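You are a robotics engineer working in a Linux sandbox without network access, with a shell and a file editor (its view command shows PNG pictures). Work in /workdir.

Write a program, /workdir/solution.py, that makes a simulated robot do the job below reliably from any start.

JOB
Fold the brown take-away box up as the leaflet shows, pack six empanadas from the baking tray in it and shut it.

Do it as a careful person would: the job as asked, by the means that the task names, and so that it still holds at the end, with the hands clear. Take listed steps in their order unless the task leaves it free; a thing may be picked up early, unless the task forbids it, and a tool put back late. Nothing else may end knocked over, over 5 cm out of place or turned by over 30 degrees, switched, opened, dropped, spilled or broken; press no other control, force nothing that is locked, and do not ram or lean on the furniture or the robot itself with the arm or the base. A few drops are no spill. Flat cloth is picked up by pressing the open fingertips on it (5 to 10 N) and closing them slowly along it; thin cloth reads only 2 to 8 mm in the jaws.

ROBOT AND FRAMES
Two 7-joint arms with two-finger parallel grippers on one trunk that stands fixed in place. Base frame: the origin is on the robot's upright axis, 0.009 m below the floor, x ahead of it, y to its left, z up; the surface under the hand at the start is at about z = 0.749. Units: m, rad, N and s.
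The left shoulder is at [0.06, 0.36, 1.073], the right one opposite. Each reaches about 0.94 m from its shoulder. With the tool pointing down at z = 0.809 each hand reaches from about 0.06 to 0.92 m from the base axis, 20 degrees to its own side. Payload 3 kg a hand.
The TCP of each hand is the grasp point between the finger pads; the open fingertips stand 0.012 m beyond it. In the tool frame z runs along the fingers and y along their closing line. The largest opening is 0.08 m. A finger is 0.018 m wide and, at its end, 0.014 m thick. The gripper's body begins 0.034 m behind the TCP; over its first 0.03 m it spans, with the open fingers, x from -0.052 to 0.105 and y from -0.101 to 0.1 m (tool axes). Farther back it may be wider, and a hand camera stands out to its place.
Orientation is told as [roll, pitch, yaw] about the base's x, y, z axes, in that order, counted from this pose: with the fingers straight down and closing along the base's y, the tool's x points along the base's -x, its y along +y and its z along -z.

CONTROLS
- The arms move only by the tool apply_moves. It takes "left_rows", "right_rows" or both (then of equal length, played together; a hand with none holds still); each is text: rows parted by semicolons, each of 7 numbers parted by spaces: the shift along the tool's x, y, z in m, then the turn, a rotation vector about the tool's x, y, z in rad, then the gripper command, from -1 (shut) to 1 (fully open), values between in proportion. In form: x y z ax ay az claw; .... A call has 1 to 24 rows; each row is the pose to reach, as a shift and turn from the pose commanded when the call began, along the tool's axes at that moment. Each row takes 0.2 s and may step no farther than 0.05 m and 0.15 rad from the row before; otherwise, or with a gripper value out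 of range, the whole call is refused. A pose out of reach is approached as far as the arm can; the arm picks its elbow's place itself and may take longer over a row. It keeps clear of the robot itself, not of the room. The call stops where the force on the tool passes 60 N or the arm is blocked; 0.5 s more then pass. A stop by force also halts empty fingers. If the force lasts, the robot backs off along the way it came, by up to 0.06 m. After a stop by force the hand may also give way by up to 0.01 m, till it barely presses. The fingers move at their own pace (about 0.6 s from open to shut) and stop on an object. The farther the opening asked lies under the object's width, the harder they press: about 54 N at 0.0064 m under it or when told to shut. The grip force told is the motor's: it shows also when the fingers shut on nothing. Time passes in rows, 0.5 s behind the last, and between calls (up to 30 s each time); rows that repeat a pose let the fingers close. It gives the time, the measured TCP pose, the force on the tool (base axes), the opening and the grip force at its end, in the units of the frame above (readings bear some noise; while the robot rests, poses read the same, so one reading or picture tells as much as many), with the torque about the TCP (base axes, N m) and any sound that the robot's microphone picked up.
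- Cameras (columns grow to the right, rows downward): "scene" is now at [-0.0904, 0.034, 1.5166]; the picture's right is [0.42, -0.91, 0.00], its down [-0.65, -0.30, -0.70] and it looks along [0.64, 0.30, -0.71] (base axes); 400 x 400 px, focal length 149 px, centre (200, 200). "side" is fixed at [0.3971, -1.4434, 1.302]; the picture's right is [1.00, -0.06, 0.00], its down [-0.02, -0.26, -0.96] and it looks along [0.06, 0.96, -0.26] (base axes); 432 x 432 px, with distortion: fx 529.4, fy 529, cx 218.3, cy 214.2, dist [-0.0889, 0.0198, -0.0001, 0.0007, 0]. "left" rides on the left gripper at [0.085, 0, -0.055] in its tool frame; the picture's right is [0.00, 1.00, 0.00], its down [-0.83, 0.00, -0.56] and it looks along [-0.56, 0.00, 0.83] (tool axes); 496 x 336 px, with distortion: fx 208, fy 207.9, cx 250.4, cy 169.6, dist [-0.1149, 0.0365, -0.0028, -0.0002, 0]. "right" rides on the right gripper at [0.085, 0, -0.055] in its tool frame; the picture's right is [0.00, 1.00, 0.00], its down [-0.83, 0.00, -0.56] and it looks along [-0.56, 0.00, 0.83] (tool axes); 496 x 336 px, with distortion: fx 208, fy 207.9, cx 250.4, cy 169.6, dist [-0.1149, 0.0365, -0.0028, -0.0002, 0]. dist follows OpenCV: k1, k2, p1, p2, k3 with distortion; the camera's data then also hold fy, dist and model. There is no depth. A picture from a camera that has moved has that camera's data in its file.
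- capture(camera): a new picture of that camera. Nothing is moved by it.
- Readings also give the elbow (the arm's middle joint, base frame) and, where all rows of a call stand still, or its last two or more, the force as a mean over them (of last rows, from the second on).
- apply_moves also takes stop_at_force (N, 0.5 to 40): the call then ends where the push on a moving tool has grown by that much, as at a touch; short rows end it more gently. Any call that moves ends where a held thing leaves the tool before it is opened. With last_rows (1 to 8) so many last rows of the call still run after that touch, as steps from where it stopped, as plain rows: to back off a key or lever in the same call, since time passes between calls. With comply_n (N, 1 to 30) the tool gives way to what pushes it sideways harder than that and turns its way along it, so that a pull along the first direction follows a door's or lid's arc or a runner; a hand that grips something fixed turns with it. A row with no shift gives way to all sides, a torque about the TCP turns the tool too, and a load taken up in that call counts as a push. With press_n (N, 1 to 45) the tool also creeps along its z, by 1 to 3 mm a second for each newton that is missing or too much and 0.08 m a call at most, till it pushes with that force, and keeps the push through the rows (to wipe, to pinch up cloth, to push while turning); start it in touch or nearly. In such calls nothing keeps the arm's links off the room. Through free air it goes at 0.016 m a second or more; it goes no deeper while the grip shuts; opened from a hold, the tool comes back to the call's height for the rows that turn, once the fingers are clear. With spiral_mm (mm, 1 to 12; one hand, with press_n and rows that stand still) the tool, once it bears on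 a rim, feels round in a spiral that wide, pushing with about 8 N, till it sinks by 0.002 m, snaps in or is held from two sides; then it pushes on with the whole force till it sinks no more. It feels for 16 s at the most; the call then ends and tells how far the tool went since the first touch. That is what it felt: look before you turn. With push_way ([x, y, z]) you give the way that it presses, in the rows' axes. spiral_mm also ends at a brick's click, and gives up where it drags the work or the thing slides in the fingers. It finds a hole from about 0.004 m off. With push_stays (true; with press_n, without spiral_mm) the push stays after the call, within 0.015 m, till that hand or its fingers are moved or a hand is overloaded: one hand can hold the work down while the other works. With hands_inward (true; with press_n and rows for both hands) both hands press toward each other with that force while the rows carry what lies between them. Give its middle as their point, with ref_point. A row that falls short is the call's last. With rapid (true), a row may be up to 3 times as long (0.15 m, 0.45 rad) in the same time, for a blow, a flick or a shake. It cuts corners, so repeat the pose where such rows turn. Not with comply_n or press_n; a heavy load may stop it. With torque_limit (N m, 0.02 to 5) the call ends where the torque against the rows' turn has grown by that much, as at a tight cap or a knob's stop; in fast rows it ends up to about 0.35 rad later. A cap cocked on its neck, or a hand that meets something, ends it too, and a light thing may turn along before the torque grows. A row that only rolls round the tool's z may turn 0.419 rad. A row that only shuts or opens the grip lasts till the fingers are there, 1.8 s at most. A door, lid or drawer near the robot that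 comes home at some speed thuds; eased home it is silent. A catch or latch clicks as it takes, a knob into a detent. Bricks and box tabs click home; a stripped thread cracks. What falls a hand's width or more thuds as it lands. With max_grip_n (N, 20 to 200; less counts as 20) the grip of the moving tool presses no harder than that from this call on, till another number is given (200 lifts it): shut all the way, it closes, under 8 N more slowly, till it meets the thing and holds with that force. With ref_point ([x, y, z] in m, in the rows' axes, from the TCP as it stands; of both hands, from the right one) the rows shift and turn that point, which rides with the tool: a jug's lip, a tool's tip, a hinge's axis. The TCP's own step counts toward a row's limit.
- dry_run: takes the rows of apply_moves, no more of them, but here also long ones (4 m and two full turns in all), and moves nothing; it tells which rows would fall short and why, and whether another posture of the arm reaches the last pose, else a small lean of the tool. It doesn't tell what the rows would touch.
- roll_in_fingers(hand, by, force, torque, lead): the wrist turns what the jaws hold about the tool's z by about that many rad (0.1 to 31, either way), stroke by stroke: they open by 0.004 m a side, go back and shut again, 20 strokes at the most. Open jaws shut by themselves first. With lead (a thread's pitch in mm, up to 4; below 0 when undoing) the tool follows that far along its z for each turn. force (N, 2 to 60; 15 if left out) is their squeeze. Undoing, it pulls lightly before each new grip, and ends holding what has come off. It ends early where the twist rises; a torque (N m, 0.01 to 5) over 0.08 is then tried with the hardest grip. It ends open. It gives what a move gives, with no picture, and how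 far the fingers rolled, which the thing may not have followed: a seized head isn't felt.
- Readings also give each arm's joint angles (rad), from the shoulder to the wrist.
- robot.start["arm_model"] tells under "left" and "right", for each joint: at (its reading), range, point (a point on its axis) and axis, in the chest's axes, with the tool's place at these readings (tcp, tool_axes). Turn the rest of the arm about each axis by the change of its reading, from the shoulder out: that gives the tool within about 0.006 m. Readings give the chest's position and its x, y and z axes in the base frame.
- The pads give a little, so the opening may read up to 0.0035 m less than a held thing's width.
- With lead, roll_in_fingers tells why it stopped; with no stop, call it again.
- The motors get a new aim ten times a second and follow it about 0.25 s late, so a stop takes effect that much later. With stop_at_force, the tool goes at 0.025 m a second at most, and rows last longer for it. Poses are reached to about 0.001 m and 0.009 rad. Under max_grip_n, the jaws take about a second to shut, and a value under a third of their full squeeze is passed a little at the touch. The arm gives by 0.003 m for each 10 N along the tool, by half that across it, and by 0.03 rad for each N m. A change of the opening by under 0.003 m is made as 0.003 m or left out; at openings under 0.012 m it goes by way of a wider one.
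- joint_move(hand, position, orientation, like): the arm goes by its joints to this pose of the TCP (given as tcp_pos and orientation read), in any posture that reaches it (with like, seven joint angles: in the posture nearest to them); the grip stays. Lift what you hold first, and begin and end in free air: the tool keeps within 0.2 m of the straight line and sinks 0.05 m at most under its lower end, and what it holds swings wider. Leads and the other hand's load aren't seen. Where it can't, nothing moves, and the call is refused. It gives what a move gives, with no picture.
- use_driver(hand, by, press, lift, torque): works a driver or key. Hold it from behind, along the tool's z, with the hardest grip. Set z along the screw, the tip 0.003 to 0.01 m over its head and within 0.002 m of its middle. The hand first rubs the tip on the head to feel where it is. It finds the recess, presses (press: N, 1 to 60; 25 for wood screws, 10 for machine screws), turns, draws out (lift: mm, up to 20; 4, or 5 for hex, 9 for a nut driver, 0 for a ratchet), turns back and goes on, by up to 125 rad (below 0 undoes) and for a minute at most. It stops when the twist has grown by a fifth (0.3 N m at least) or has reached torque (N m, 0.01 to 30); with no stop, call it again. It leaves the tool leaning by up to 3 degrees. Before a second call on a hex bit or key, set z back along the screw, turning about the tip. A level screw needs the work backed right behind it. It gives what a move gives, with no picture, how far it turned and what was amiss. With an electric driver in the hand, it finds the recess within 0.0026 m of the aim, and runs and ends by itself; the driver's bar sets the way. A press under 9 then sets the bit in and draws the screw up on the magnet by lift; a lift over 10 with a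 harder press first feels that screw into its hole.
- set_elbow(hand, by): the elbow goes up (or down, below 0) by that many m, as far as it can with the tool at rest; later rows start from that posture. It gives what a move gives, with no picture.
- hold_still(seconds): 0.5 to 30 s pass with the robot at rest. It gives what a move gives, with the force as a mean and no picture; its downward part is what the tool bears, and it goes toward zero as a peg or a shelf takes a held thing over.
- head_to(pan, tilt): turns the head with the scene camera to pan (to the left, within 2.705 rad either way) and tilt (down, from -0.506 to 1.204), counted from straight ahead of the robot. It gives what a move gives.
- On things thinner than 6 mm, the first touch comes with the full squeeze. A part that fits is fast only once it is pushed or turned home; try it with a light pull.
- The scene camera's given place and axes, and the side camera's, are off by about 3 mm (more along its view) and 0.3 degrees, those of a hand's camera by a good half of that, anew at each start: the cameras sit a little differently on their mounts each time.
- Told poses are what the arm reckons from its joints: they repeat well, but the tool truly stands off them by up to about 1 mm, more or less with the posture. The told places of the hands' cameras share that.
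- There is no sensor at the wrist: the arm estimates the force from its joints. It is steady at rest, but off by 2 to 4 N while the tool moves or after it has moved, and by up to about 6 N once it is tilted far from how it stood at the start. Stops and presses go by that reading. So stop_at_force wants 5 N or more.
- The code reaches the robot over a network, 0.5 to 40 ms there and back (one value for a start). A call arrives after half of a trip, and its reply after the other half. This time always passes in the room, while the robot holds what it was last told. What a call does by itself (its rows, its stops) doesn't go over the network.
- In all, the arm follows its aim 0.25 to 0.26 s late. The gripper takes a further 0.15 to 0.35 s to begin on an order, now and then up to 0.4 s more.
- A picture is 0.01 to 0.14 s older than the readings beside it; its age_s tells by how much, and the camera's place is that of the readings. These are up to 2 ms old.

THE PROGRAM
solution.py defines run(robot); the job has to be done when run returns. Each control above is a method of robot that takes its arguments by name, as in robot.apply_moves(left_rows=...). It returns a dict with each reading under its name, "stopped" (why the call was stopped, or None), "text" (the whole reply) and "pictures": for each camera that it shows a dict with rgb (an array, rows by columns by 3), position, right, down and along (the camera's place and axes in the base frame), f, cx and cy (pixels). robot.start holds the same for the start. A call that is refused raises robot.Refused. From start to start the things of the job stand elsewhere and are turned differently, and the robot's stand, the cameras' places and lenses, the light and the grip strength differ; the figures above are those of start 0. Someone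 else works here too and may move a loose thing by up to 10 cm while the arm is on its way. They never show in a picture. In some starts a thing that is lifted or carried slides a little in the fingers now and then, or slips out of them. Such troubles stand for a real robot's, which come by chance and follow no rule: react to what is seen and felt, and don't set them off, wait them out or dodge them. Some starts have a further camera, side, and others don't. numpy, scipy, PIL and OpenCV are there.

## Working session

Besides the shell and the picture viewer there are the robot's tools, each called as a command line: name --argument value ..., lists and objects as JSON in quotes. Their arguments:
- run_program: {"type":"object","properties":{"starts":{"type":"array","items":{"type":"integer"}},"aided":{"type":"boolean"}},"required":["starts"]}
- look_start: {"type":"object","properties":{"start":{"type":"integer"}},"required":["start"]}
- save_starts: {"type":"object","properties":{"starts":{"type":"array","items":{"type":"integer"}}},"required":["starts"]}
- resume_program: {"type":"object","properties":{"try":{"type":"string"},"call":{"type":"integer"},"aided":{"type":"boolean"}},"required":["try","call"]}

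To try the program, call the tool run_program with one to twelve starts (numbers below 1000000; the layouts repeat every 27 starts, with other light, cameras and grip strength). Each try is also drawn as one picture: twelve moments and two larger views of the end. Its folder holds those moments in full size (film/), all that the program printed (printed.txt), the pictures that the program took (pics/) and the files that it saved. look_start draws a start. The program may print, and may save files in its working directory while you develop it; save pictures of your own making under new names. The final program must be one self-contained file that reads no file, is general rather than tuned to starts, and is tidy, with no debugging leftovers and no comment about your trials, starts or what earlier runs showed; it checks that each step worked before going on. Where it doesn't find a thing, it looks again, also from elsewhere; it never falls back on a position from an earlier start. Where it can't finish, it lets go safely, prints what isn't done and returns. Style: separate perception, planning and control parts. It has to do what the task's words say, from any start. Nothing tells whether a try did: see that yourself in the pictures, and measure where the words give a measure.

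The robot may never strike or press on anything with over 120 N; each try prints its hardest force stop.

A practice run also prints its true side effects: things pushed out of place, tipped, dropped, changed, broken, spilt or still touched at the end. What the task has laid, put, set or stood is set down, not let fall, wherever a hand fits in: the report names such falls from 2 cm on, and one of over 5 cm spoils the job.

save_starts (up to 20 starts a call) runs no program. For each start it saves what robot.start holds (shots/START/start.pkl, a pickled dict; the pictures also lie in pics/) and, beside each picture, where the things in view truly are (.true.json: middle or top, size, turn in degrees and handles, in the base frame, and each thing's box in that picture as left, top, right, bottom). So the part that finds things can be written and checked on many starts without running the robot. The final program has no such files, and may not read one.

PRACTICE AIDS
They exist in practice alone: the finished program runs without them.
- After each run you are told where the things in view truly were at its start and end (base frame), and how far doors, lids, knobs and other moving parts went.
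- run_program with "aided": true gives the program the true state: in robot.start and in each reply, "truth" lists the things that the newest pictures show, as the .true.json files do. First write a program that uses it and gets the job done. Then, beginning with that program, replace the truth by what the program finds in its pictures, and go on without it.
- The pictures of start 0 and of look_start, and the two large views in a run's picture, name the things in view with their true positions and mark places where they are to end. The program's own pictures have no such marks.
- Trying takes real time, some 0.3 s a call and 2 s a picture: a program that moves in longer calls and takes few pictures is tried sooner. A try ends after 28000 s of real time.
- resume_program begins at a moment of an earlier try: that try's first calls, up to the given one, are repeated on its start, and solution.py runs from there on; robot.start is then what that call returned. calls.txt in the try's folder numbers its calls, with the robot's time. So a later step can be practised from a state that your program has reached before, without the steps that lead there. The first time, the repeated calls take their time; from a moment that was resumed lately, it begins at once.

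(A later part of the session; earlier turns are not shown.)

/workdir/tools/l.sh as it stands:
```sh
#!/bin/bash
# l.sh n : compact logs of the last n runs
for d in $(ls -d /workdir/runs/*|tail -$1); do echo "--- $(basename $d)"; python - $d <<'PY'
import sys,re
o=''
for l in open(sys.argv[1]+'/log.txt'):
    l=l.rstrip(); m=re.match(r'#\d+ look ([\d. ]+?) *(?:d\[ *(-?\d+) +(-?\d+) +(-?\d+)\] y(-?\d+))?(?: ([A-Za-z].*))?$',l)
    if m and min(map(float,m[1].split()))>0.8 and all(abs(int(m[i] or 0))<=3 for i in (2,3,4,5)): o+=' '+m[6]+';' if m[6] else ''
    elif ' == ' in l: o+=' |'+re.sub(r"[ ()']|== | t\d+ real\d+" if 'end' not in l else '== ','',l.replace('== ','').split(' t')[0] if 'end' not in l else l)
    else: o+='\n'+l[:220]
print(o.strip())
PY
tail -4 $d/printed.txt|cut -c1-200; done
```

run_program --starts '[10,21,7,19,22,4]' --aided true

```text
start 10: the program ran to its end; ended at 172 s after 126 calls; force stops 0; side effects: none; picture: runs/062_start10/film.png
truly, at the start (base frame, m): brown take-away box middle [0.511, 0.181, 0.734], turned 175.0 degrees; empanada middle [0.326, 0.559, 0.749], turned -168.0 degrees; brown take-away box inside top [0.511, 0.18, 0.736], turned 175.0 degrees; empanada middle [0.338, 0.48, 0.749], turned -175.0 degrees; empanada middle [0.551, 0.592, 0.749], turned -169.0 degrees; empanada middle [0.563, 0.513, 0.749], turned -174.0 degrees; empanada middle [0.45, 0.496, 0.749], turned -170.0 degrees; empanada middle [0.439, 0.575, 0.749], turned -177.0 degrees; brown take-away box back wall middle [0.499, 0.05, 0.734], turned to -0.0 degrees (shut 90.0, open 0.0); brown take-away box lid middle [0.487, -0.077, 0.734], turned to 0.0 degrees (shut 90.0, open 0.0); brown take-away box right back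 ear middle [0.367, 0.062, 0.734], turned to 0.0 degrees (shut 90.0, open 0.0); baking tray middle [0.445, 0.535, 0.738], turned -82.0 degrees; brown take-away box left back ear middle [0.63, 0.038, 0.734], turned to 0.0 degrees (shut 90.0, open 0.0); brown take-away box right lid wing middle [0.364, -0.07, 0.734], turned to 0.0 degrees (shut 90.0, open 0.0); brown take-away box left lid wing middle [0.609, -0.092, 0.734], turned to 0.0 degrees (shut 90.0, open 0.0); brown take-away box right side middle [0.379, 0.193, 0.734], turned to 0.0 degrees (shut 90.0, open 0.0)
truly, at the end (base frame, m): brown take-away box middle [0.511, 0.181, 0.734], turned 175.0 degrees; empanada middle [0.512, 0.182, 0.747], turned 176.0 degrees; brown take-away box inside top [0.511, 0.18, 0.736], turned 175.0 degrees; empanada middle [0.411, 0.192, 0.747], turned 175.0 degrees; empanada middle [0.519, 0.252, 0.747], turned 176.0 degrees; empanada middle [0.418, 0.261, 0.747], turned 176.0 degrees; empanada middle [0.525, 0.323, 0.747], turned 176.0 degrees; empanada middle [0.338, 0.48, 0.749], turned -175.0 degrees; baking tray middle [0.445, 0.535, 0.738], turned -82.0 degrees; brown take-away box inner wall middle [0.528, 0.37, 0.734], turned to -0.0 degrees (shut 90.0, open 0.0); brown take-away box right front ear middle [0.391, 0.325, 0.734], turned to 0.0 degrees (shut 90.0, open 0.0); brown take-away box wall top middle [0.525, 0.342, 0.734], turned to 0.0 degrees (shut 90.0, open 0.0); brown take-away box front wall middle [0.523, 0.313, 0.734], turned to 0.0 degrees (shut 90.0, open 0.0); scrap tray middle [0.718, -0.503, 0.746], turned -82.0 degrees; brown take-away box left front ear middle [0.655, 0.3, 0.734], turned to 0.0 degrees (shut 90.0, open 0.0); brown take-away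 box right side middle [0.379, 0.193, 0.734], turned to -0.0 degrees (shut 90.0, open 0.0)
truly, parts that move: brown take-away box back wall turns from 90 (shut) to 0 (open) degrees: -0 at the start, -0 to -0 on the way, 0 at the end; brown take-away box lid turns from 90 (shut) to 0 (open) degrees: 0 at the start, 0 to 0 on the way, 0 at the end; brown take-away box right back ear turns from 90 (shut) to 0 (open) degrees: 0 at the start, 0 to 0 on the way, 0 at the end; brown take-away box left back ear turns from 90 (shut) to 0 (open) degrees: 0 at the start, 0 to 0 on the way, 0 at the end; brown take-away box right lid wing turns from 90 (shut) to 0 (open) degrees: 0 at the start, 0 to 0 on the way, 0 at the end; brown take-away box left lid wing turns from 90 (shut) to 0 (open) degrees: 0 at the start, 0 to 0 on the way, 0 at the end; brown take-away box right side turns from 90 (shut) to 0 (open) degrees: 0 at the start, 0 to 0 on the way, -0 at the end; brown take-away box inner wall turns from 90 (shut) to 0 (open) degrees: -0 at the start, -0 to -0 on the way, -0 at the end

start 21: the program ran to its end; ended at 252 s after 178 calls; force stops 0; side effects: none; picture: runs/062_start21/film.png
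truly, at the start (base frame, m): brown take-away box middle [0.606, 0.156, 0.739], turned -162.0 degrees; empanada middle [0.677, 0.636, 0.753], turned 13.0 degrees; brown take-away box inside top [0.606, 0.155, 0.74], turned -162.0 degrees; empanada middle [0.57, 0.605, 0.753], turned 18.0 degrees; empanada middle [0.699, 0.562, 0.753], turned 20.0 degrees; empanada middle [0.591, 0.53, 0.753], turned 11.0 degrees; empanada middle [0.462, 0.573, 0.753], turned 14.0 degrees; empanada middle [0.484, 0.499, 0.753], turned 19.0 degrees; brown take-away box right back ear middle [0.519, -0.009, 0.739], turned to 0.0 degrees (shut 90.0, open 0.0); brown take-away box back wall middle [0.646, 0.03, 0.739], turned to -0.0 degrees (shut 90.0, open 0.0); brown take-away box right side middle [0.479, 0.116, 0.739], turned to 0.0 degrees (shut 90.0, open 0.0); baking tray middle [0.581, 0.568, 0.742], turned 106.0 degrees; brown take-away box right lid wing middle [0.567, -0.132, 0.739], turned to 0.0 degrees (shut 90.0, open 0.0); brown take-away box lid middle [0.684, -0.091, 0.739], turned to 0.0 degrees (shut 90.0, open 0.0); brown take-away box left back ear middle [0.772, 0.071, 0.739], turned to 0.0 degrees (shut 90.0, open 0.0); brown take-away box left side middle [0.732, 0.196, 0.739], turned to 0.0 degrees (shut 90.0, open 0.0)
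truly, at the end (base frame, m): brown take-away box middle [0.606, 0.156, 0.739], turned -162.0 degrees; empanada middle [0.607, 0.158, 0.751], turned 19.0 degrees; brown take-away box inside top [0.606, 0.155, 0.74], turned -162.0 degrees; empanada middle [0.509, 0.127, 0.751], turned 18.0 degrees; empanada middle [0.585, 0.225, 0.751], turned 19.0 degrees; empanada middle [0.487, 0.195, 0.751], turned 19.0 degrees; empanada middle [0.563, 0.291, 0.751], turned 19.0 degrees; empanada middle [0.468, 0.261, 0.751], turned 19.0 degrees; brown take-away box right front ear middle [0.44, 0.242, 0.739], turned to -0.0 degrees (shut 90.0, open 0.0); brown take-away box front wall middle [0.566, 0.282, 0.739], turned to -0.0 degrees (shut 90.0, open 0.0); brown take-away box wall top middle [0.557, 0.31, 0.739], turned to 0.0 degrees (shut 90.0, open 0.0); brown take-away box inner wall middle [0.549, 0.337, 0.739], turned to 0.0 degrees (shut 90.0, open 0.0); brown take-away box right side middle [0.479, 0.116, 0.739], turned to 0.0 degrees (shut 90.0, open 0.0); brown take-away box left front ear middle [0.692, 0.322, 0.739], turned to 0.2 degrees (shut 90.0, open 0.0); brown take-away box left side middle [0.732, 0.196, 0.739], turned to 0.0 degrees (shut 90.0, open 0.0); brown take-away box right back ear middle [0.519, -0.009, 0.739], turned to 0.0 degrees (shut 90.0, open 0.0)
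truly, parts that move: brown take-away box right back ear turns from 90 (shut) to 0 (open) degrees: 0 at the start, 0 to 0 on the way, 0 at the end; brown take-away box back wall turns from 90 (shut) to 0 (open) degrees: -0 at the start, -0 to -0 on the way, 0 at the end; brown take-away box right side turns from 90 (shut) to 0 (open) degrees: 0 at the start, 0 to 0 on the way, 0 at the end; brown take-away box right lid wing turns from 90 (shut) to 0 (open) degrees: 0 at the start, 0 to 0 on the way, 0 at the end; brown take-away box lid turns from 90 (shut) to 0 (open) degrees: 0 at the start, 0 to 0 on the way, 0 at the end; brown take-away box left back ear turns from 90 (shut) to 0 (open) degrees: 0 at the start, 0 to 0 on the way, 0 at the end; brown take-away box left side turns from 90 (shut) to 0 (open) degrees: 0 at the start, 0 to 0 on the way, 0 at the end; brown take-away box inner wall turns from 90 (shut) to 0 (open) degrees: -0 at the start, -0 to -0 on the way, 0 at the end

start 7: the program ran to its end; ended at 205 s after 139 calls; force stops 0; side effects: none; picture: runs/062_start7/film.png
truly, at the start (base frame, m): brown take-away box middle [0.655, -0.059, 0.735], turned 174.0 degrees; empanada middle [0.799, 0.311, 0.75], turned 19.0 degrees; brown take-away box inside top [0.655, -0.06, 0.736], turned 174.0 degrees; empanada middle [0.667, 0.346, 0.75], turned 22.0 degrees; empanada middle [0.702, 0.268, 0.75], turned 27.0 degrees; empanada middle [0.896, 0.353, 0.75], turned 28.0 degrees; empanada middle [0.862, 0.432, 0.75], turned 21.0 degrees; empanada middle [0.764, 0.389, 0.75], turned 26.0 degrees; brown take-away box right side middle [0.523, -0.044, 0.735], turned to 0.0 degrees (shut 90.0, open 0.0); brown take-away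 box right back ear middle [0.509, -0.175, 0.735], turned to 0.0 degrees (shut 90.0, open 0.0); brown take-away box right front ear middle [0.537, 0.087, 0.735], turned to -0.0 degrees (shut 90.0, open 0.0); brown take-away box inner wall middle [0.675, 0.13, 0.735], turned to -0.0 degrees (shut 90.0, open 0.0); brown take-away box back wall middle [0.641, -0.19, 0.735], turned to -0.0 degrees (shut 90.0, open 0.0); brown take-away box front wall middle [0.669, 0.073, 0.735], turned to -0.0 degrees (shut 90.0, open 0.0); brown take-away box wall top middle [0.672, 0.102, 0.735], turned to -0.0 degrees (shut 90.0, open 0.0); brown take-away box right lid wing middle [0.504, -0.307, 0.735], turned to 0.0 degrees (shut 90.0, open 0.0)
truly, at the end (base frame, m): brown take-away box middle [0.655, -0.059, 0.735], turned 174.0 degrees; empanada middle [0.655, -0.061, 0.748], turned -4.0 degrees; brown take-away box inside top [0.655, -0.06, 0.736], turned 174.0 degrees; empanada middle [0.553, -0.049, 0.748], turned -5.0 degrees; empanada middle [0.66, 0.011, 0.748], turned -4.0 degrees; empanada middle [0.559, 0.022, 0.748], turned -4.0 degrees; empanada middle [0.669, 0.082, 0.748], turned -4.0 degrees; empanada middle [0.567, 0.093, 0.748], turned -5.0 degrees; brown take-away box right front ear middle [0.537, 0.087, 0.735], turned to -0.0 degrees (shut 90.0, open 0.0); brown take-away box front wall middle [0.669, 0.073, 0.735], turned to -0.0 degrees (shut 90.0, open 0.0); brown take-away box wall top middle [0.672, 0.102, 0.735], turned to 0.0 degrees (shut 90.0, open 0.0); brown take-away box inner wall middle [0.675, 0.13, 0.735], turned to 0.0 degrees (shut 90.0, open 0.0); brown take-away box right side middle [0.523, -0.044, 0.735], turned to 0.0 degrees (shut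 90.0, open 0.0); brown take-away box left front ear middle [0.8, 0.058, 0.735], turned to 0.0 degrees (shut 90.0, open 0.0); brown take-away box left side middle [0.787, -0.073, 0.735], turned to 0.0 degrees (shut 90.0, open 0.0); brown take-away box right back ear middle [0.509, -0.175, 0.735], turned to 0.0 degrees (shut 90.0, open 0.0)
truly, parts that move: brown take-away box right side turns from 90 (shut) to 0 (open) degrees: 0 at the start, 0 to 0.2 on the way, 0 at the end; brown take-away box right back ear turns from 90 (shut) to 0 (open) degrees: 0 at the start, 0 to 0 on the way, 0 at the end; brown take-away box right front ear turns from 90 (shut) to 0 (open) degrees: -0 at the start, -0 to 0.1 on the way, -0 at the end; brown take-away box inner wall turns from 90 (shut) to 0 (open) degrees: -0 at the start, -0 to -0 on the way, 0 at the end; brown take-away box back wall turns from 90 (shut) to 0 (open) degrees: -0 at the start, -0 to -0 on the way, 0 at the end; brown take-away box front wall turns from 90 (shut) to 0 (open) degrees: -0 at the start, -0 to -0 on the way, -0 at the end; brown take-away box wall top turns from 90 (shut) to 0 (open) degrees: -0 at the start, -0 to -0 on the way, 0 at the end; brown take-away box right lid wing turns from 90 (shut) to 0 (open) degrees: 0 at the start, 0 to 0 on the way, 0 at the end

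start 19: the program crashed; ended at 17 s after 18 calls; force stops 0; side effects: none; picture: runs/062_start19/film.png
truly, at the start (base frame, m): brown take-away box middle [0.661, -0.086, 0.746], turned 152.0 degrees; empanada middle [0.859, 0.221, 0.76], turned -50.0 degrees; brown take-away box inside top [0.66, -0.088, 0.747], turned 152.0 degrees; empanada middle [0.8, 0.166, 0.76], turned -43.0 degrees; empanada middle [0.721, 0.368, 0.76], turned -49.0 degrees; empanada middle [0.79, 0.294, 0.76], turned -45.0 degrees; empanada middle [0.732, 0.239, 0.76], turned -52.0 degrees; empanada middle [0.663, 0.313, 0.76], turned -44.0 degrees; brown take-away box right back ear middle [0.483, -0.141, 0.746], turned to 0.0 degrees (shut 90.0, open 0.0); brown take-away box right side middle [0.544, -0.025, 0.746], turned to 0.0 degrees (shut 90.0, open 0.0); baking tray middle [0.761, 0.267, 0.749], turned 43.0 degrees; brown take-away box right lid wing middle [0.43, -0.262, 0.746], turned to 0.0 degrees (shut 90.0, open 0.0); brown take-away box right front ear middle [0.605, 0.092, 0.746], turned to -0.0 degrees (shut 90.0, open 0.0); brown take-away box back wall middle [0.6, -0.203, 0.746], turned to -0.0 degrees (shut 90.0, open 0.0); brown take-away box lid middle [0.541, -0.316, 0.746], turned to 0.0 degrees (shut 90.0, open 0.0); brown take-away box front wall middle [0.722, 0.031, 0.746], turned to -0.0 degrees (shut 90.0, open 0.0)
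truly, at the end (base frame, m): brown take-away box middle [0.661, -0.086, 0.746], turned 152.0 degrees; empanada middle [0.859, 0.221, 0.76], turned -50.0 degrees; brown take-away box inside top [0.66, -0.088, 0.747], turned 152.0 degrees; empanada middle [0.8, 0.166, 0.76], turned -43.0 degrees; empanada middle [0.721, 0.368, 0.76], turned -49.0 degrees; empanada middle [0.79, 0.294, 0.76], turned -45.0 degrees; empanada middle [0.732, 0.239, 0.76], turned -52.0 degrees; empanada middle [0.663, 0.313, 0.76], turned -44.0 degrees; baking tray middle [0.761, 0.267, 0.749], turned 43.0 degrees; brown take-away box right front ear middle [0.605, 0.092, 0.746], turned to -0.0 degrees (shut 90.0, open 0.0); brown take-away box inner wall middle [0.749, 0.082, 0.746], turned to -0.0 degrees (shut 90.0, open 0.0); brown take-away box wall top middle [0.736, 0.056, 0.746], turned to -0.0 degrees (shut 90.0, open 0.0); brown take-away box lid flap middle [0.484, -0.425, 0.746], turned to 0.0 degrees (shut 90.0, open 0.0); brown take-away box front wall middle [0.722, 0.031, 0.746], turned to -0.0 degrees (shut 90.0, open 0.0); brown take-away box lid middle [0.541, -0.316, 0.746], turned to 0.0 degrees (shut 90.0, open 0.0); brown take-away box right side middle [0.544, -0.025, 0.746], turned to 0.0 degrees (shut 90.0, open 0.0)
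truly, parts that move: brown take-away box right back ear turns from 90 (shut) to 0 (open) degrees: 0 at the start, 0 to 0 on the way, 0 at the end; brown take-away box right side turns from 90 (shut) to 0 (open) degrees: 0 at the start, 0 to 0 on the way, 0 at the end; brown take-away box right lid wing turns from 90 (shut) to 0 (open) degrees: 0 at the start, 0 to 0 on the way, 0 at the end; brown take-away box right front ear turns from 90 (shut) to 0 (open) degrees: -0 at the start, -0 to -0 on the way, -0 at the end; brown take-away box back wall turns from 90 (shut) to 0 (open) degrees: -0 at the start, -0 to -0 on the way, -0 at the end; brown take-away box lid turns from 90 (shut) to 0 (open) degrees: 0 at the start, 0 to 0 on the way, 0 at the end; brown take-away box front wall turns from 90 (shut) to 0 (open) degrees: -0 at the start, -0 to -0 on the way, -0 at the end; brown take-away box lid flap turns from 90 (shut) to 0 (open) degrees: 0 at the start, 0 to 0 on the way, 0 at the end
Traceback (most recent call last):
  File "solution.py", line 1424, in run
    P(len(L),'pick',ok,NC[0]-n,'r%.2f wall%.3f W%.1f w%.1f g%.1f F%.0f'%(b.planner.stretch(h,p.middle),room.from_wall(p.middle),pk.width*1e3,a.pose(h).width*1e3,a.grip(h),a.force(h)[2]),held())
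                                                                                                                                ~~~~~~~~^~~~
TypeError: unsupported operand type(s) for *: 'NoneType' and 'float'

start 22: the program ran to its end; ended at 169 s after 111 calls; force stops 0; side effects: none; picture: runs/062_start22/film.png
truly, at the start (base frame, m): brown take-away box middle [0.602, 0.179, 0.741], turned -169.0 degrees; empanada middle [0.532, 0.504, 0.755], turned 110.0 degrees; brown take-away box inside top [0.603, 0.178, 0.742], turned -169.0 degrees; empanada middle [0.387, 0.703, 0.755], turned 104.0 degrees; empanada middle [0.464, 0.726, 0.755], turned 111.0 degrees; empanada middle [0.455, 0.48, 0.755], turned 105.0 degrees; empanada middle [0.498, 0.615, 0.755], turned 102.0 degrees; empanada middle [0.421, 0.592, 0.755], turned 109.0 degrees; brown take-away box back wall middle [0.628, 0.05, 0.741], turned to -0.0 degrees (shut 90.0, open 0.0); baking tray middle [0.459, 0.603, 0.744], turned -163.0 degrees; brown take-away box lid middle [0.654, -0.075, 0.741], turned to 0.0 degrees (shut 90.0, open 0.0); brown take-away box right back ear middle [0.499, 0.024, 0.741], turned to 0.0 degrees (shut 90.0, open 0.0); brown take-away box left back ear middle [0.758, 0.077, 0.741], turned to 0.0 degrees (shut 90.0, open 0.0); brown take-away box right lid wing middle [0.533, -0.103, 0.741], turned to 0.0 degrees (shut 90.0, open 0.0); brown take-away box left lid wing middle [0.775, -0.054, 0.741], turned to 0.0 degrees (shut 90.0, open 0.0); brown take-away box right side middle [0.472, 0.153, 0.741], turned to 0.0 degrees (shut 90.0, open 0.0)
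truly, at the end (base frame, m): brown take-away box middle [0.602, 0.179, 0.741], turned -169.0 degrees; empanada middle [0.603, 0.179, 0.753], turned 12.0 degrees; brown take-away box inside top [0.603, 0.178, 0.742], turned -169.0 degrees; empanada middle [0.502, 0.16, 0.753], turned 12.0 degrees; empanada middle [0.591, 0.25, 0.753], turned 11.0 degrees; empanada middle [0.491, 0.23, 0.753], turned -168.0 degrees; empanada middle [0.574, 0.319, 0.753], turned 12.0 degrees; empanada middle [0.477, 0.298, 0.753], turned 12.0 degrees; brown take-away box right front ear middle [0.447, 0.283, 0.741], turned to -0.0 degrees (shut 90.0, open 0.0); brown take-away box front wall middle [0.576, 0.309, 0.741], turned to -0.0 degrees (shut 90.0, open 0.0); brown take-away box wall top middle [0.571, 0.337, 0.741], turned to 0.0 degrees (shut 90.0, open 0.0); brown take-away box inner wall middle [0.565, 0.365, 0.741], turned to 0.0 degrees (shut 90.0, open 0.0); brown take-away box right side middle [0.472, 0.153, 0.741], turned to 0.0 degrees (shut 90.0, open 0.0); brown take-away box left front ear middle [0.706, 0.335, 0.741], turned to 0.0 degrees (shut 90.0, open 0.0); brown take-away box left side middle [0.732, 0.206, 0.741], turned to 0.0 degrees (shut 90.0, open 0.0); brown take-away box right back ear middle [0.499, 0.024, 0.741], turned to 0.0 degrees (shut 90.0, open 0.0)
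truly, parts that move: brown take-away box back wall turns from 90 (shut) to 0 (open) degrees: -0 at the start, -0 to -0 on the way, 0 at the end; brown take-away box lid turns from 90 (shut) to 0 (open) degrees: 0 at the start, 0 to 0 on the way, 0 at the end; brown take-away box right back ear turns from 90 (shut) to 0 (open) degrees: 0 at the start, 0 to 0 on the way, 0 at the end; brown take-away box left back ear turns from 90 (shut) to 0 (open) degrees: 0 at the start, 0 to 0 on the way, 0 at the end; brown take-away box right lid wing turns from 90 (shut) to 0 (open) degrees: 0 at the start, 0 to 0 on the way, 0 at the end; brown take-away box left lid wing turns from 90 (shut) to 0 (open) degrees: 0 at the start, 0 to 0 on the way, 0 at the end; brown take-away box right side turns from 90 (shut) to 0 (open) degrees: 0 at the start, 0 to 0 on the way, 0 at the end; brown take-away box right front ear turns from 90 (shut) to 0 (open) degrees: -0 at the start, -0 to -0 on the way, -0 at the end

start 4: the program ran to its end; ended at 236 s after 171 calls; force stops 0; side effects: none; picture: runs/062_start4/film.png
truly, at the start (base frame, m): brown take-away box middle [0.537, -0.146, 0.75], turned 171.0 degrees; empanada middle [0.491, 0.255, 0.763], turned 145.0 degrees; brown take-away box inside top [0.536, -0.147, 0.751], turned 171.0 degrees; empanada middle [0.623, 0.27, 0.763], turned 143.0 degrees; empanada middle [0.711, 0.215, 0.763], turned 151.0 degrees; empanada middle [0.58, 0.2, 0.763], turned 150.0 degrees; empanada middle [0.668, 0.146, 0.763], turned 146.0 degrees; empanada middle [0.534, 0.324, 0.763], turned 152.0 degrees; baking tray middle [0.601, 0.235, 0.753], turned -122.0 degrees; brown take-away box left side middle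 [0.668, -0.167, 0.75], turned to 0.0 degrees (shut 90.0, open 0.0); box leaflet middle [0.829, -0.309, 0.881], turned -101.0 degrees; brown take-away box left back ear middle [0.646, -0.297, 0.75], turned to 0.0 degrees (shut 90.0, open 0.0); brown take-away box back wall middle [0.516, -0.276, 0.75], turned to -0.0 degrees (shut 90.0, open 0.0); brown take-away box left front ear middle [0.688, -0.037, 0.75], turned to -0.0 degrees (shut 90.0, open 0.0); brown take-away box front wall middle [0.558, -0.015, 0.75], turned to -0.0 degrees (shut 90.0, open 0.0); brown take-away box wall top middle [0.562, 0.013, 0.75], turned to -0.0 degrees (shut 90.0, open 0.0)
truly, at the end (base frame, m): brown take-away box middle [0.537, -0.146, 0.75], turned 171.0 degrees; empanada middle [0.537, -0.147, 0.762], turned 171.0 degrees; brown take-away box inside top [0.536, -0.147, 0.751], turned 171.0 degrees; empanada middle [0.44, -0.13, 0.762], turned 171.0 degrees; empanada middle [0.549, -0.076, 0.762], turned 171.0 degrees; empanada middle [0.45, -0.06, 0.762], turned 172.0 degrees; empanada middle [0.56, -0.006, 0.762], turned 171.0 degrees; empanada middle [0.461, 0.009, 0.762], turned 171.0 degrees; brown take-away box right front ear middle [0.427, 0.006, 0.75], turned to -0.0 degrees (shut 90.0, open 0.0); brown take-away box front wall middle [0.558, -0.015, 0.75], turned to 0.0 degrees (shut 90.0, open 0.0); brown take-away box wall top middle [0.562, 0.013, 0.75], turned to 0.0 degrees (shut 90.0, open 0.0); brown take-away box inner wall middle [0.567, 0.042, 0.75], turned to -0.0 degrees (shut 90.0, open 0.0); brown take-away box right side middle [0.406, -0.125, 0.75], turned to 0.0 degrees (shut 90.0, open 0.0); brown take-away box left front ear middle [0.688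, -0.037, 0.75], turned to 0.0 degrees (shut 90.0, open 0.0); brown take-away box lid flap middle [0.475, -0.524, 0.75], turned to 0.0 degrees (shut 90.0, open 0.0); baking tray middle [0.601, 0.235, 0.753], turned -122.0 degrees
truly, parts that move: brown take-away box left side turns from 90 (shut) to 0 (open) degrees: 0 at the start, 0 to 0 on the way, 0 at the end; brown take-away box left back ear turns from 90 (shut) to 0 (open) degrees: 0 at the start, 0 to 0 on the way, 0 at the end; brown take-away box back wall turns from 90 (shut) to 0 (open) degrees: -0 at the start, -0 to -0 on the way, 0 at the end; brown take-away box left front ear turns from 90 (shut) to 0 (open) degrees: -0 at the start, -0 to -0 on the way, 0 at the end; brown take-away box front wall turns from 90 (shut) to 0 (open) degrees: -0 at the start, -0 to -0 on the way, 0 at the end; brown take-away box wall top turns from 90 (shut) to 0 (open) degrees: -0 at the start, -0 to -0 on the way, 0 at the end; brown take-away box right back ear turns from 90 (shut) to 0 (open) degrees: 0 at the start, 0 to 0 on the way, 0 at the end; brown take-away box right lid wing turns from 90 (shut) to 0 (open) degrees: 0 at the start, 0 to 0 on the way, 0 at the end
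```

```bash
cd /workdir && tools/l.sh 6 | sed -E 's/ +/ /g; s/\[ /[/g'
```

```text
--- 062_start10
#8 survey [0.511 0.1827 0.7326] yaw-5 scale 1.0000 d[0 -2 0] y0 {'left': 2, 'right': 2}
#23 5 pick True 9 r0.33 wall0.213 W42.1 w41.2 g1.8 F-1 [-2 1 3] t0
#27 carried 0.89 1.7 d[0 -1 0] y0 [-2 0 2] t0
#47 4 pick True 12 r0.41 wall0.293 W42.4 w40.6 g2.2 F-1 [-1 0 2] t0
#50 carried 0.97 1.8 d[1 -2 0] y0 [-1 0 2] t0
#73 3 pick True 15 r0.43 wall0.213 W42.1 w40.3 g2.8 F-2 [-2 0 2] t0
#76 carried 0.86 2.8 d[0 -1 0] y0 [-1 0 2] t0
#92 2 pick True 9 r0.52 wall0.293 W42.1 w40.6 g2.3 F2 [-1 0 2] t0
#95 carried 0.95 2.4 d[1 -1 0] y0 [0 0 3] t0
#115 1 pick True 12 r0.54 wall0.214 W42.3 w40.3 g2.2 F-0 [-1 0 3] t0
#118 carried 0.78 2.3 d[0 -2 0] y0 [-1 0 3] t0
#126 none seen
#126 t 171.9
--- 062_start19
#10 survey [0.6616 -0.0853 0.7457] yaw-28 scale 1.0000 d[0 -1 -1] y-0 {'left': 2, 'right': 2}
 File "solution.py", line 1424, in run
 P(len(L),'pick',ok,NC[0]-n,'r%.2f wall%.3f W%.1f w%.1f g%.1f F%.0f'%(b.planner.stretch(h,p.middle),room.from_wall(p.middle),pk.width*1e3,a.pose(h).width*1e3,a.grip(h),a.force(h)[2]),held())
 ~~~~~~~~^~~~
TypeError: unsupported operand type(s) for *: 'NoneType' and 'float'
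--- 062_start21
#8 survey [0.6069 0.1574 0.7377] yaw18 scale 1.0000 d[-1 -1 0] y0 {'left': 2, 'right': 2}
#29 6 pick True 15 r0.45 wall0.247 W42.4 w40.6 g1.8 F1 [1 0 3] t0
#32 carried 0.79 1.3 d[-3 -1 0] y0 [1 1 3] t0
#52 ! jog 1201 stopped in row 4 (left hand): the held thing left the tool;
#53 5 pick True 16 r0.46 wall0.174 W42.1 w40.3 g2.3 F-1 [3 0 3] t0
#57 carried 0.84 1.7 d[0 -1 0] y1 [2 1 4] t1
#78 4 pick True 13 r0.56 wall0.219 W42.1 w40.6 g1.9 F-1 [2 1 4] t0
#81 carried 0.80 1.6 d[-2 -1 0] y1 [1 1 4] t0
#105 ! jog 1201 stopped in row 4 (left hand): the held thing left the tool;
#109 ! jog 1201 stopped in row 4 (left hand): the held thing left the tool;
#113 ! jog 1201 stopped in row 4 (left hand): the held thing left the tool;
#114 3 pick True 25 r0.57 wall0.145 W42.1 w40.3 g2.4 F0 [1 1 3] t0
#118 carried 0.96 2.2 d[0 -1 0] y1 [1 0 3] t0
#142 ! jog 1201 stopped in row 4 (left hand): the held thing left the tool;
#146 2 pick True 20 r0.67 wall0.191 W42.3 w40.3 g2.3 F0 [0 1 4] t0
#149 carried 0.70 2.0 d[-2 -1 0] y-0 [1 1 4] t0
#170 ! jog 1201 stopped in row 4 (left hand): the held thing left the tool;
#171 1 pick True 14 r0.68 wall0.115 W41.7 w40.6 g2.4 F0 [0 0 4] t0
#175 carried 0.93 1.6 d[0 -1 0] y1 [0 0 5] t0
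#178 t 251.6
--- 062_start22
#8 survey [0.603 0.1791 0.74 ] yaw11 scale 1.0000 d[-1 0 0] y-0 {'left': 1, 'right': 2}
#23 6 pick True 9 r0.41 wall0.307 W47.2 w46.6 g2.4 F1 [-1 0 3] t0
#27 carried 0.84 2.4 d[-2 0 0] y-1 [-1 -1 4] t0
#41 5 pick True 9 r0.43 wall0.193 W47.4 w46.4 g2.1 F1 [-1 0 4] t0
#45 carried 0.94 2.8 d[0 -1 0] y-1 [-1 0 4] t0
#56 4 pick True 6 r0.47 wall0.077 W46.9 w46.6 g2.5 F1 [-1 -1 4] t0
#60 carried 0.83 2.4 d[-2 -2 0] y-0 [-1 0 4] t0
#77 3 pick True 9 r0.49 wall0.304 W46.5 w46.6 g2.8 F0 [-1 0 4] t0
#80 carried 0.96 3.0 d[0 -2 0] y-1 [-1 -1 4] t0
#91 2 pick True 6 r0.51 wall0.187 W47.0 w46.6 g2.6 F1 [-1 0 4] t0
#94 carried 0.68 2.8 d[-2 -2 0] y-1 [-1 0 4] t1
#105 1 pick True 6 r0.55 wall0.072 W46.6 w46.4 g3.0 F1 [-1 0 4] t0
#108 carried 0.94 2.3 d[-1 -2 0] y-0 [-1 0 4] t1
#111 t 169.4
--- 062_start4
#10 survey [0.5369 -0.1469 0.75 ] yaw-9 scale 1.0000 d[0 1 -1] y0 {'left': 2, 'right': 1}
#28 6 pick True 12 r0.44 wall0.240 W44.8 w42.9 g2.1 F0 [-1 0 5] t0
#31 carried 0.87 1.5 d[1 1 -1] y-0 [-2 0 5] t0
#51 ! jog 1201 stopped in row 4 (left hand): the held thing left the tool;
#52 5 pick True 16 r0.47 wall0.162 W44.1 w42.3 g2.1 F1 [-1 0 4] t0
#56 carried 0.95 2.6 d[1 0 -1] y-0 [-2 0 5] t0
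#79 ! jog 1201 stopped in row 4 (left hand): the held thing left the tool;
#80 4 pick True 16 r0.54 wall0.270 W44.6 w42.3 g2.4 F0 [-1 0 5] t0
#83 carried 0.86 1.7 d[0 0 -1] y-0 [-1 1 5] t0
#107 ! jog 1201 stopped in row 4 (left hand): the held thing left the tool;
#108 3 pick True 17 r0.57 wall0.191 W44.3 w42.3 g2.7 F1 [-1 0 5] t0
#111 carried 0.95 2.2 d[1 -1 -1] y-0 [-2 0 6] t0
#134 ! jog 1201 stopped in row 4 (left hand): the held thing left the tool;
#135 2 pick True 16 r0.64 wall0.298 W44.6 w42.3 g2.0 F1 [-2 0 5] t0
#138 carried 0.76 2.4 d[0 -1 -1] y-0 [-2 1 5] t0
#164 ! jog 1201 stopped in row 4 (left hand): the held thing left the tool;
#165 1 pick True 19 r0.66 wall0.220 W44.3 w42.3 g2.0 F1 [-1 0 6] t0
#168 carried 0.94 2.4 d[1 -1 -1] y-0 [-1 0 5] t0
#171 t 235.9
--- 062_start7
#7 survey [0.6544 -0.0593 0.7352] yaw-6 scale 1.0000 d[1 0 -1] y0 {'left': 2, 'right': 2}
#22 6 pick True 9 r0.61 wall0.226 W49.0 w47.5 g3.0 F-2 [2 -1 3] t0
#25 carried 0.85 2.1 d[-1 2 -1] y-1 [1 -1 4] t0
#32 5 pick False 2 r0.65 wall0.298 W49.0 w79.9 g0.1 F0 [0 1 72] t0
#46 5 pick True 12 r0.65 wall0.299 W49.6 w47.5 g2.4 F1 [2 1 4] t0
#49 carried 0.95 2.2 d[0 1 -1] y0 [1 0 4] t0
#68 4 pick True 14 r0.70 wall0.168 W49.4 w47.5 g2.1 F0 [2 0 4] t0
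#71 carried 0.86 2.0 d[-1 0 -1] y-0 [1 0 4] t0
#78 3 pick False 2 r0.71 wall0.168 W49.4 w79.9 g0.1 F0 [0 1 72] t0
#95 3 pick True 15 r0.70 wall0.167 W50.4 w47.5 g2.4 F1 [4 0 3] t0
#99 carried 0.93 2.3 d[0 0 -1] y-0 [5 -1 4] t0
#113 2 pick True 9 r0.80 wall0.108 W48.3 w47.5 g2.2 F1 [-2 0 4] t0
#116 carried 0.70 2.3 d[-1 -1 -1] y-0 [-2 0 4] t10
#133 1 pick True 12 r0.75 wall0.201 W49.5 w47.5 g2.3 F-0 [3 0 4] t0
#136 carried 0.93 2.3 d[0 -2 -1] y-0 [3 0 3] t0
#139 t 205.1
```

```bash
cd /workdir && ls && ls src tools && wc -l src/*.py
```

```text
pics
runs
shots
solution.py
src
start0
tools
v
src:
base.py
cam.py
dev.py
e1.py
old
s1_geometry.py
s2_perception.py
s3_planning.py
s4_arms.py
s5_fold.py
s6_pack.py
s8_job.py
x.py
x2.py
x3.py
x4.py

tools:
build.py
c.py
ed.py
f.sh
l.sh
lay.py
lays.py
m.py
ov.py
t.py
   97 src/base.py
    8 src/cam.py
   81 src/dev.py
  160 src/e1.py
  153 src/s1_geometry.py
  384 src/s2_perception.py
  117 src/s3_planning.py
  182 src/s4_arms.py
  304 src/s5_fold.py
  120 src/s6_pack.py
   72 src/s8_job.py
   11 src/x.py
   28 src/x2.py
   27 src/x3.py
   13 src/x4.py
 1757 total
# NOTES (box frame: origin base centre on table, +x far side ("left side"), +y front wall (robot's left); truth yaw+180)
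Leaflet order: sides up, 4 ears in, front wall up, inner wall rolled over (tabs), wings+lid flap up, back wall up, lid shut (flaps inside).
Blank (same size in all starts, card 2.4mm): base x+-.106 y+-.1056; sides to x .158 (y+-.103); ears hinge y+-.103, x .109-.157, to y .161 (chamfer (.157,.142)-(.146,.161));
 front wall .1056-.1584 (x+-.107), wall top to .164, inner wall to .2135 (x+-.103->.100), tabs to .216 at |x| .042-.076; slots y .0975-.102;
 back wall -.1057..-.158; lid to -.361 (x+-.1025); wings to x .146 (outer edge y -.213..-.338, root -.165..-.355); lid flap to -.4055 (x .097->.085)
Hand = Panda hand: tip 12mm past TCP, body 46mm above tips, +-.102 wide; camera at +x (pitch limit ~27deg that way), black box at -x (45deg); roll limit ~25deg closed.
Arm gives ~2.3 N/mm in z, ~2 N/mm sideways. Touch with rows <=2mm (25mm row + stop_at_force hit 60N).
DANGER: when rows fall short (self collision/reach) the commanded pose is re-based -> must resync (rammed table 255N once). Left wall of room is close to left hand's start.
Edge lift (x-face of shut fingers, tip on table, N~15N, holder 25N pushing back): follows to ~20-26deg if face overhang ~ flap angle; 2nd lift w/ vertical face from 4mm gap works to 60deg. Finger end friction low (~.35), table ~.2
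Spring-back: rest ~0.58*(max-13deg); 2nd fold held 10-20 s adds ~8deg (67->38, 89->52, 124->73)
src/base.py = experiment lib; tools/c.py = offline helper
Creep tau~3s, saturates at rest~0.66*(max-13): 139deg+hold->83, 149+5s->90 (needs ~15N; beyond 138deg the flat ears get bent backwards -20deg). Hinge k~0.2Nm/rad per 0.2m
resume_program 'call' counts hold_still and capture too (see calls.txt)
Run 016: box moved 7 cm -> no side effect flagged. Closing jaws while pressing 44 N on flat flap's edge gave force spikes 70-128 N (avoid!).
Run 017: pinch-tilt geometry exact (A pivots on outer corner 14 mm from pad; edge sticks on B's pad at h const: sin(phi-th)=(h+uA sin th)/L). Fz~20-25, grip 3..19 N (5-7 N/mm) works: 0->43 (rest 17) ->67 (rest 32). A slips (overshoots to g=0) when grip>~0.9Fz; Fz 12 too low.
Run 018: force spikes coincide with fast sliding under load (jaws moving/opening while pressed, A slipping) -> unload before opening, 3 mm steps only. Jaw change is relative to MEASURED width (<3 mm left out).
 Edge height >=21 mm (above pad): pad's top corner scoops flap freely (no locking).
Run 019/020: src/e1.py Stroke.stick (0->50/55, rest 26-28) + Stroke.fold (->136, rest 79; th=clip(.6*(phi-25),th0,25)) work. First lift needs B really ON the table at squeeze (hover 0.5 mm fails).
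Run 022: e1.py ear() works (152->88); B must pass side's end wider (side may be 73deg; got 30 N). Pre-crease of inner wall goes all into H3 (141->82), H2 stays 1.
```

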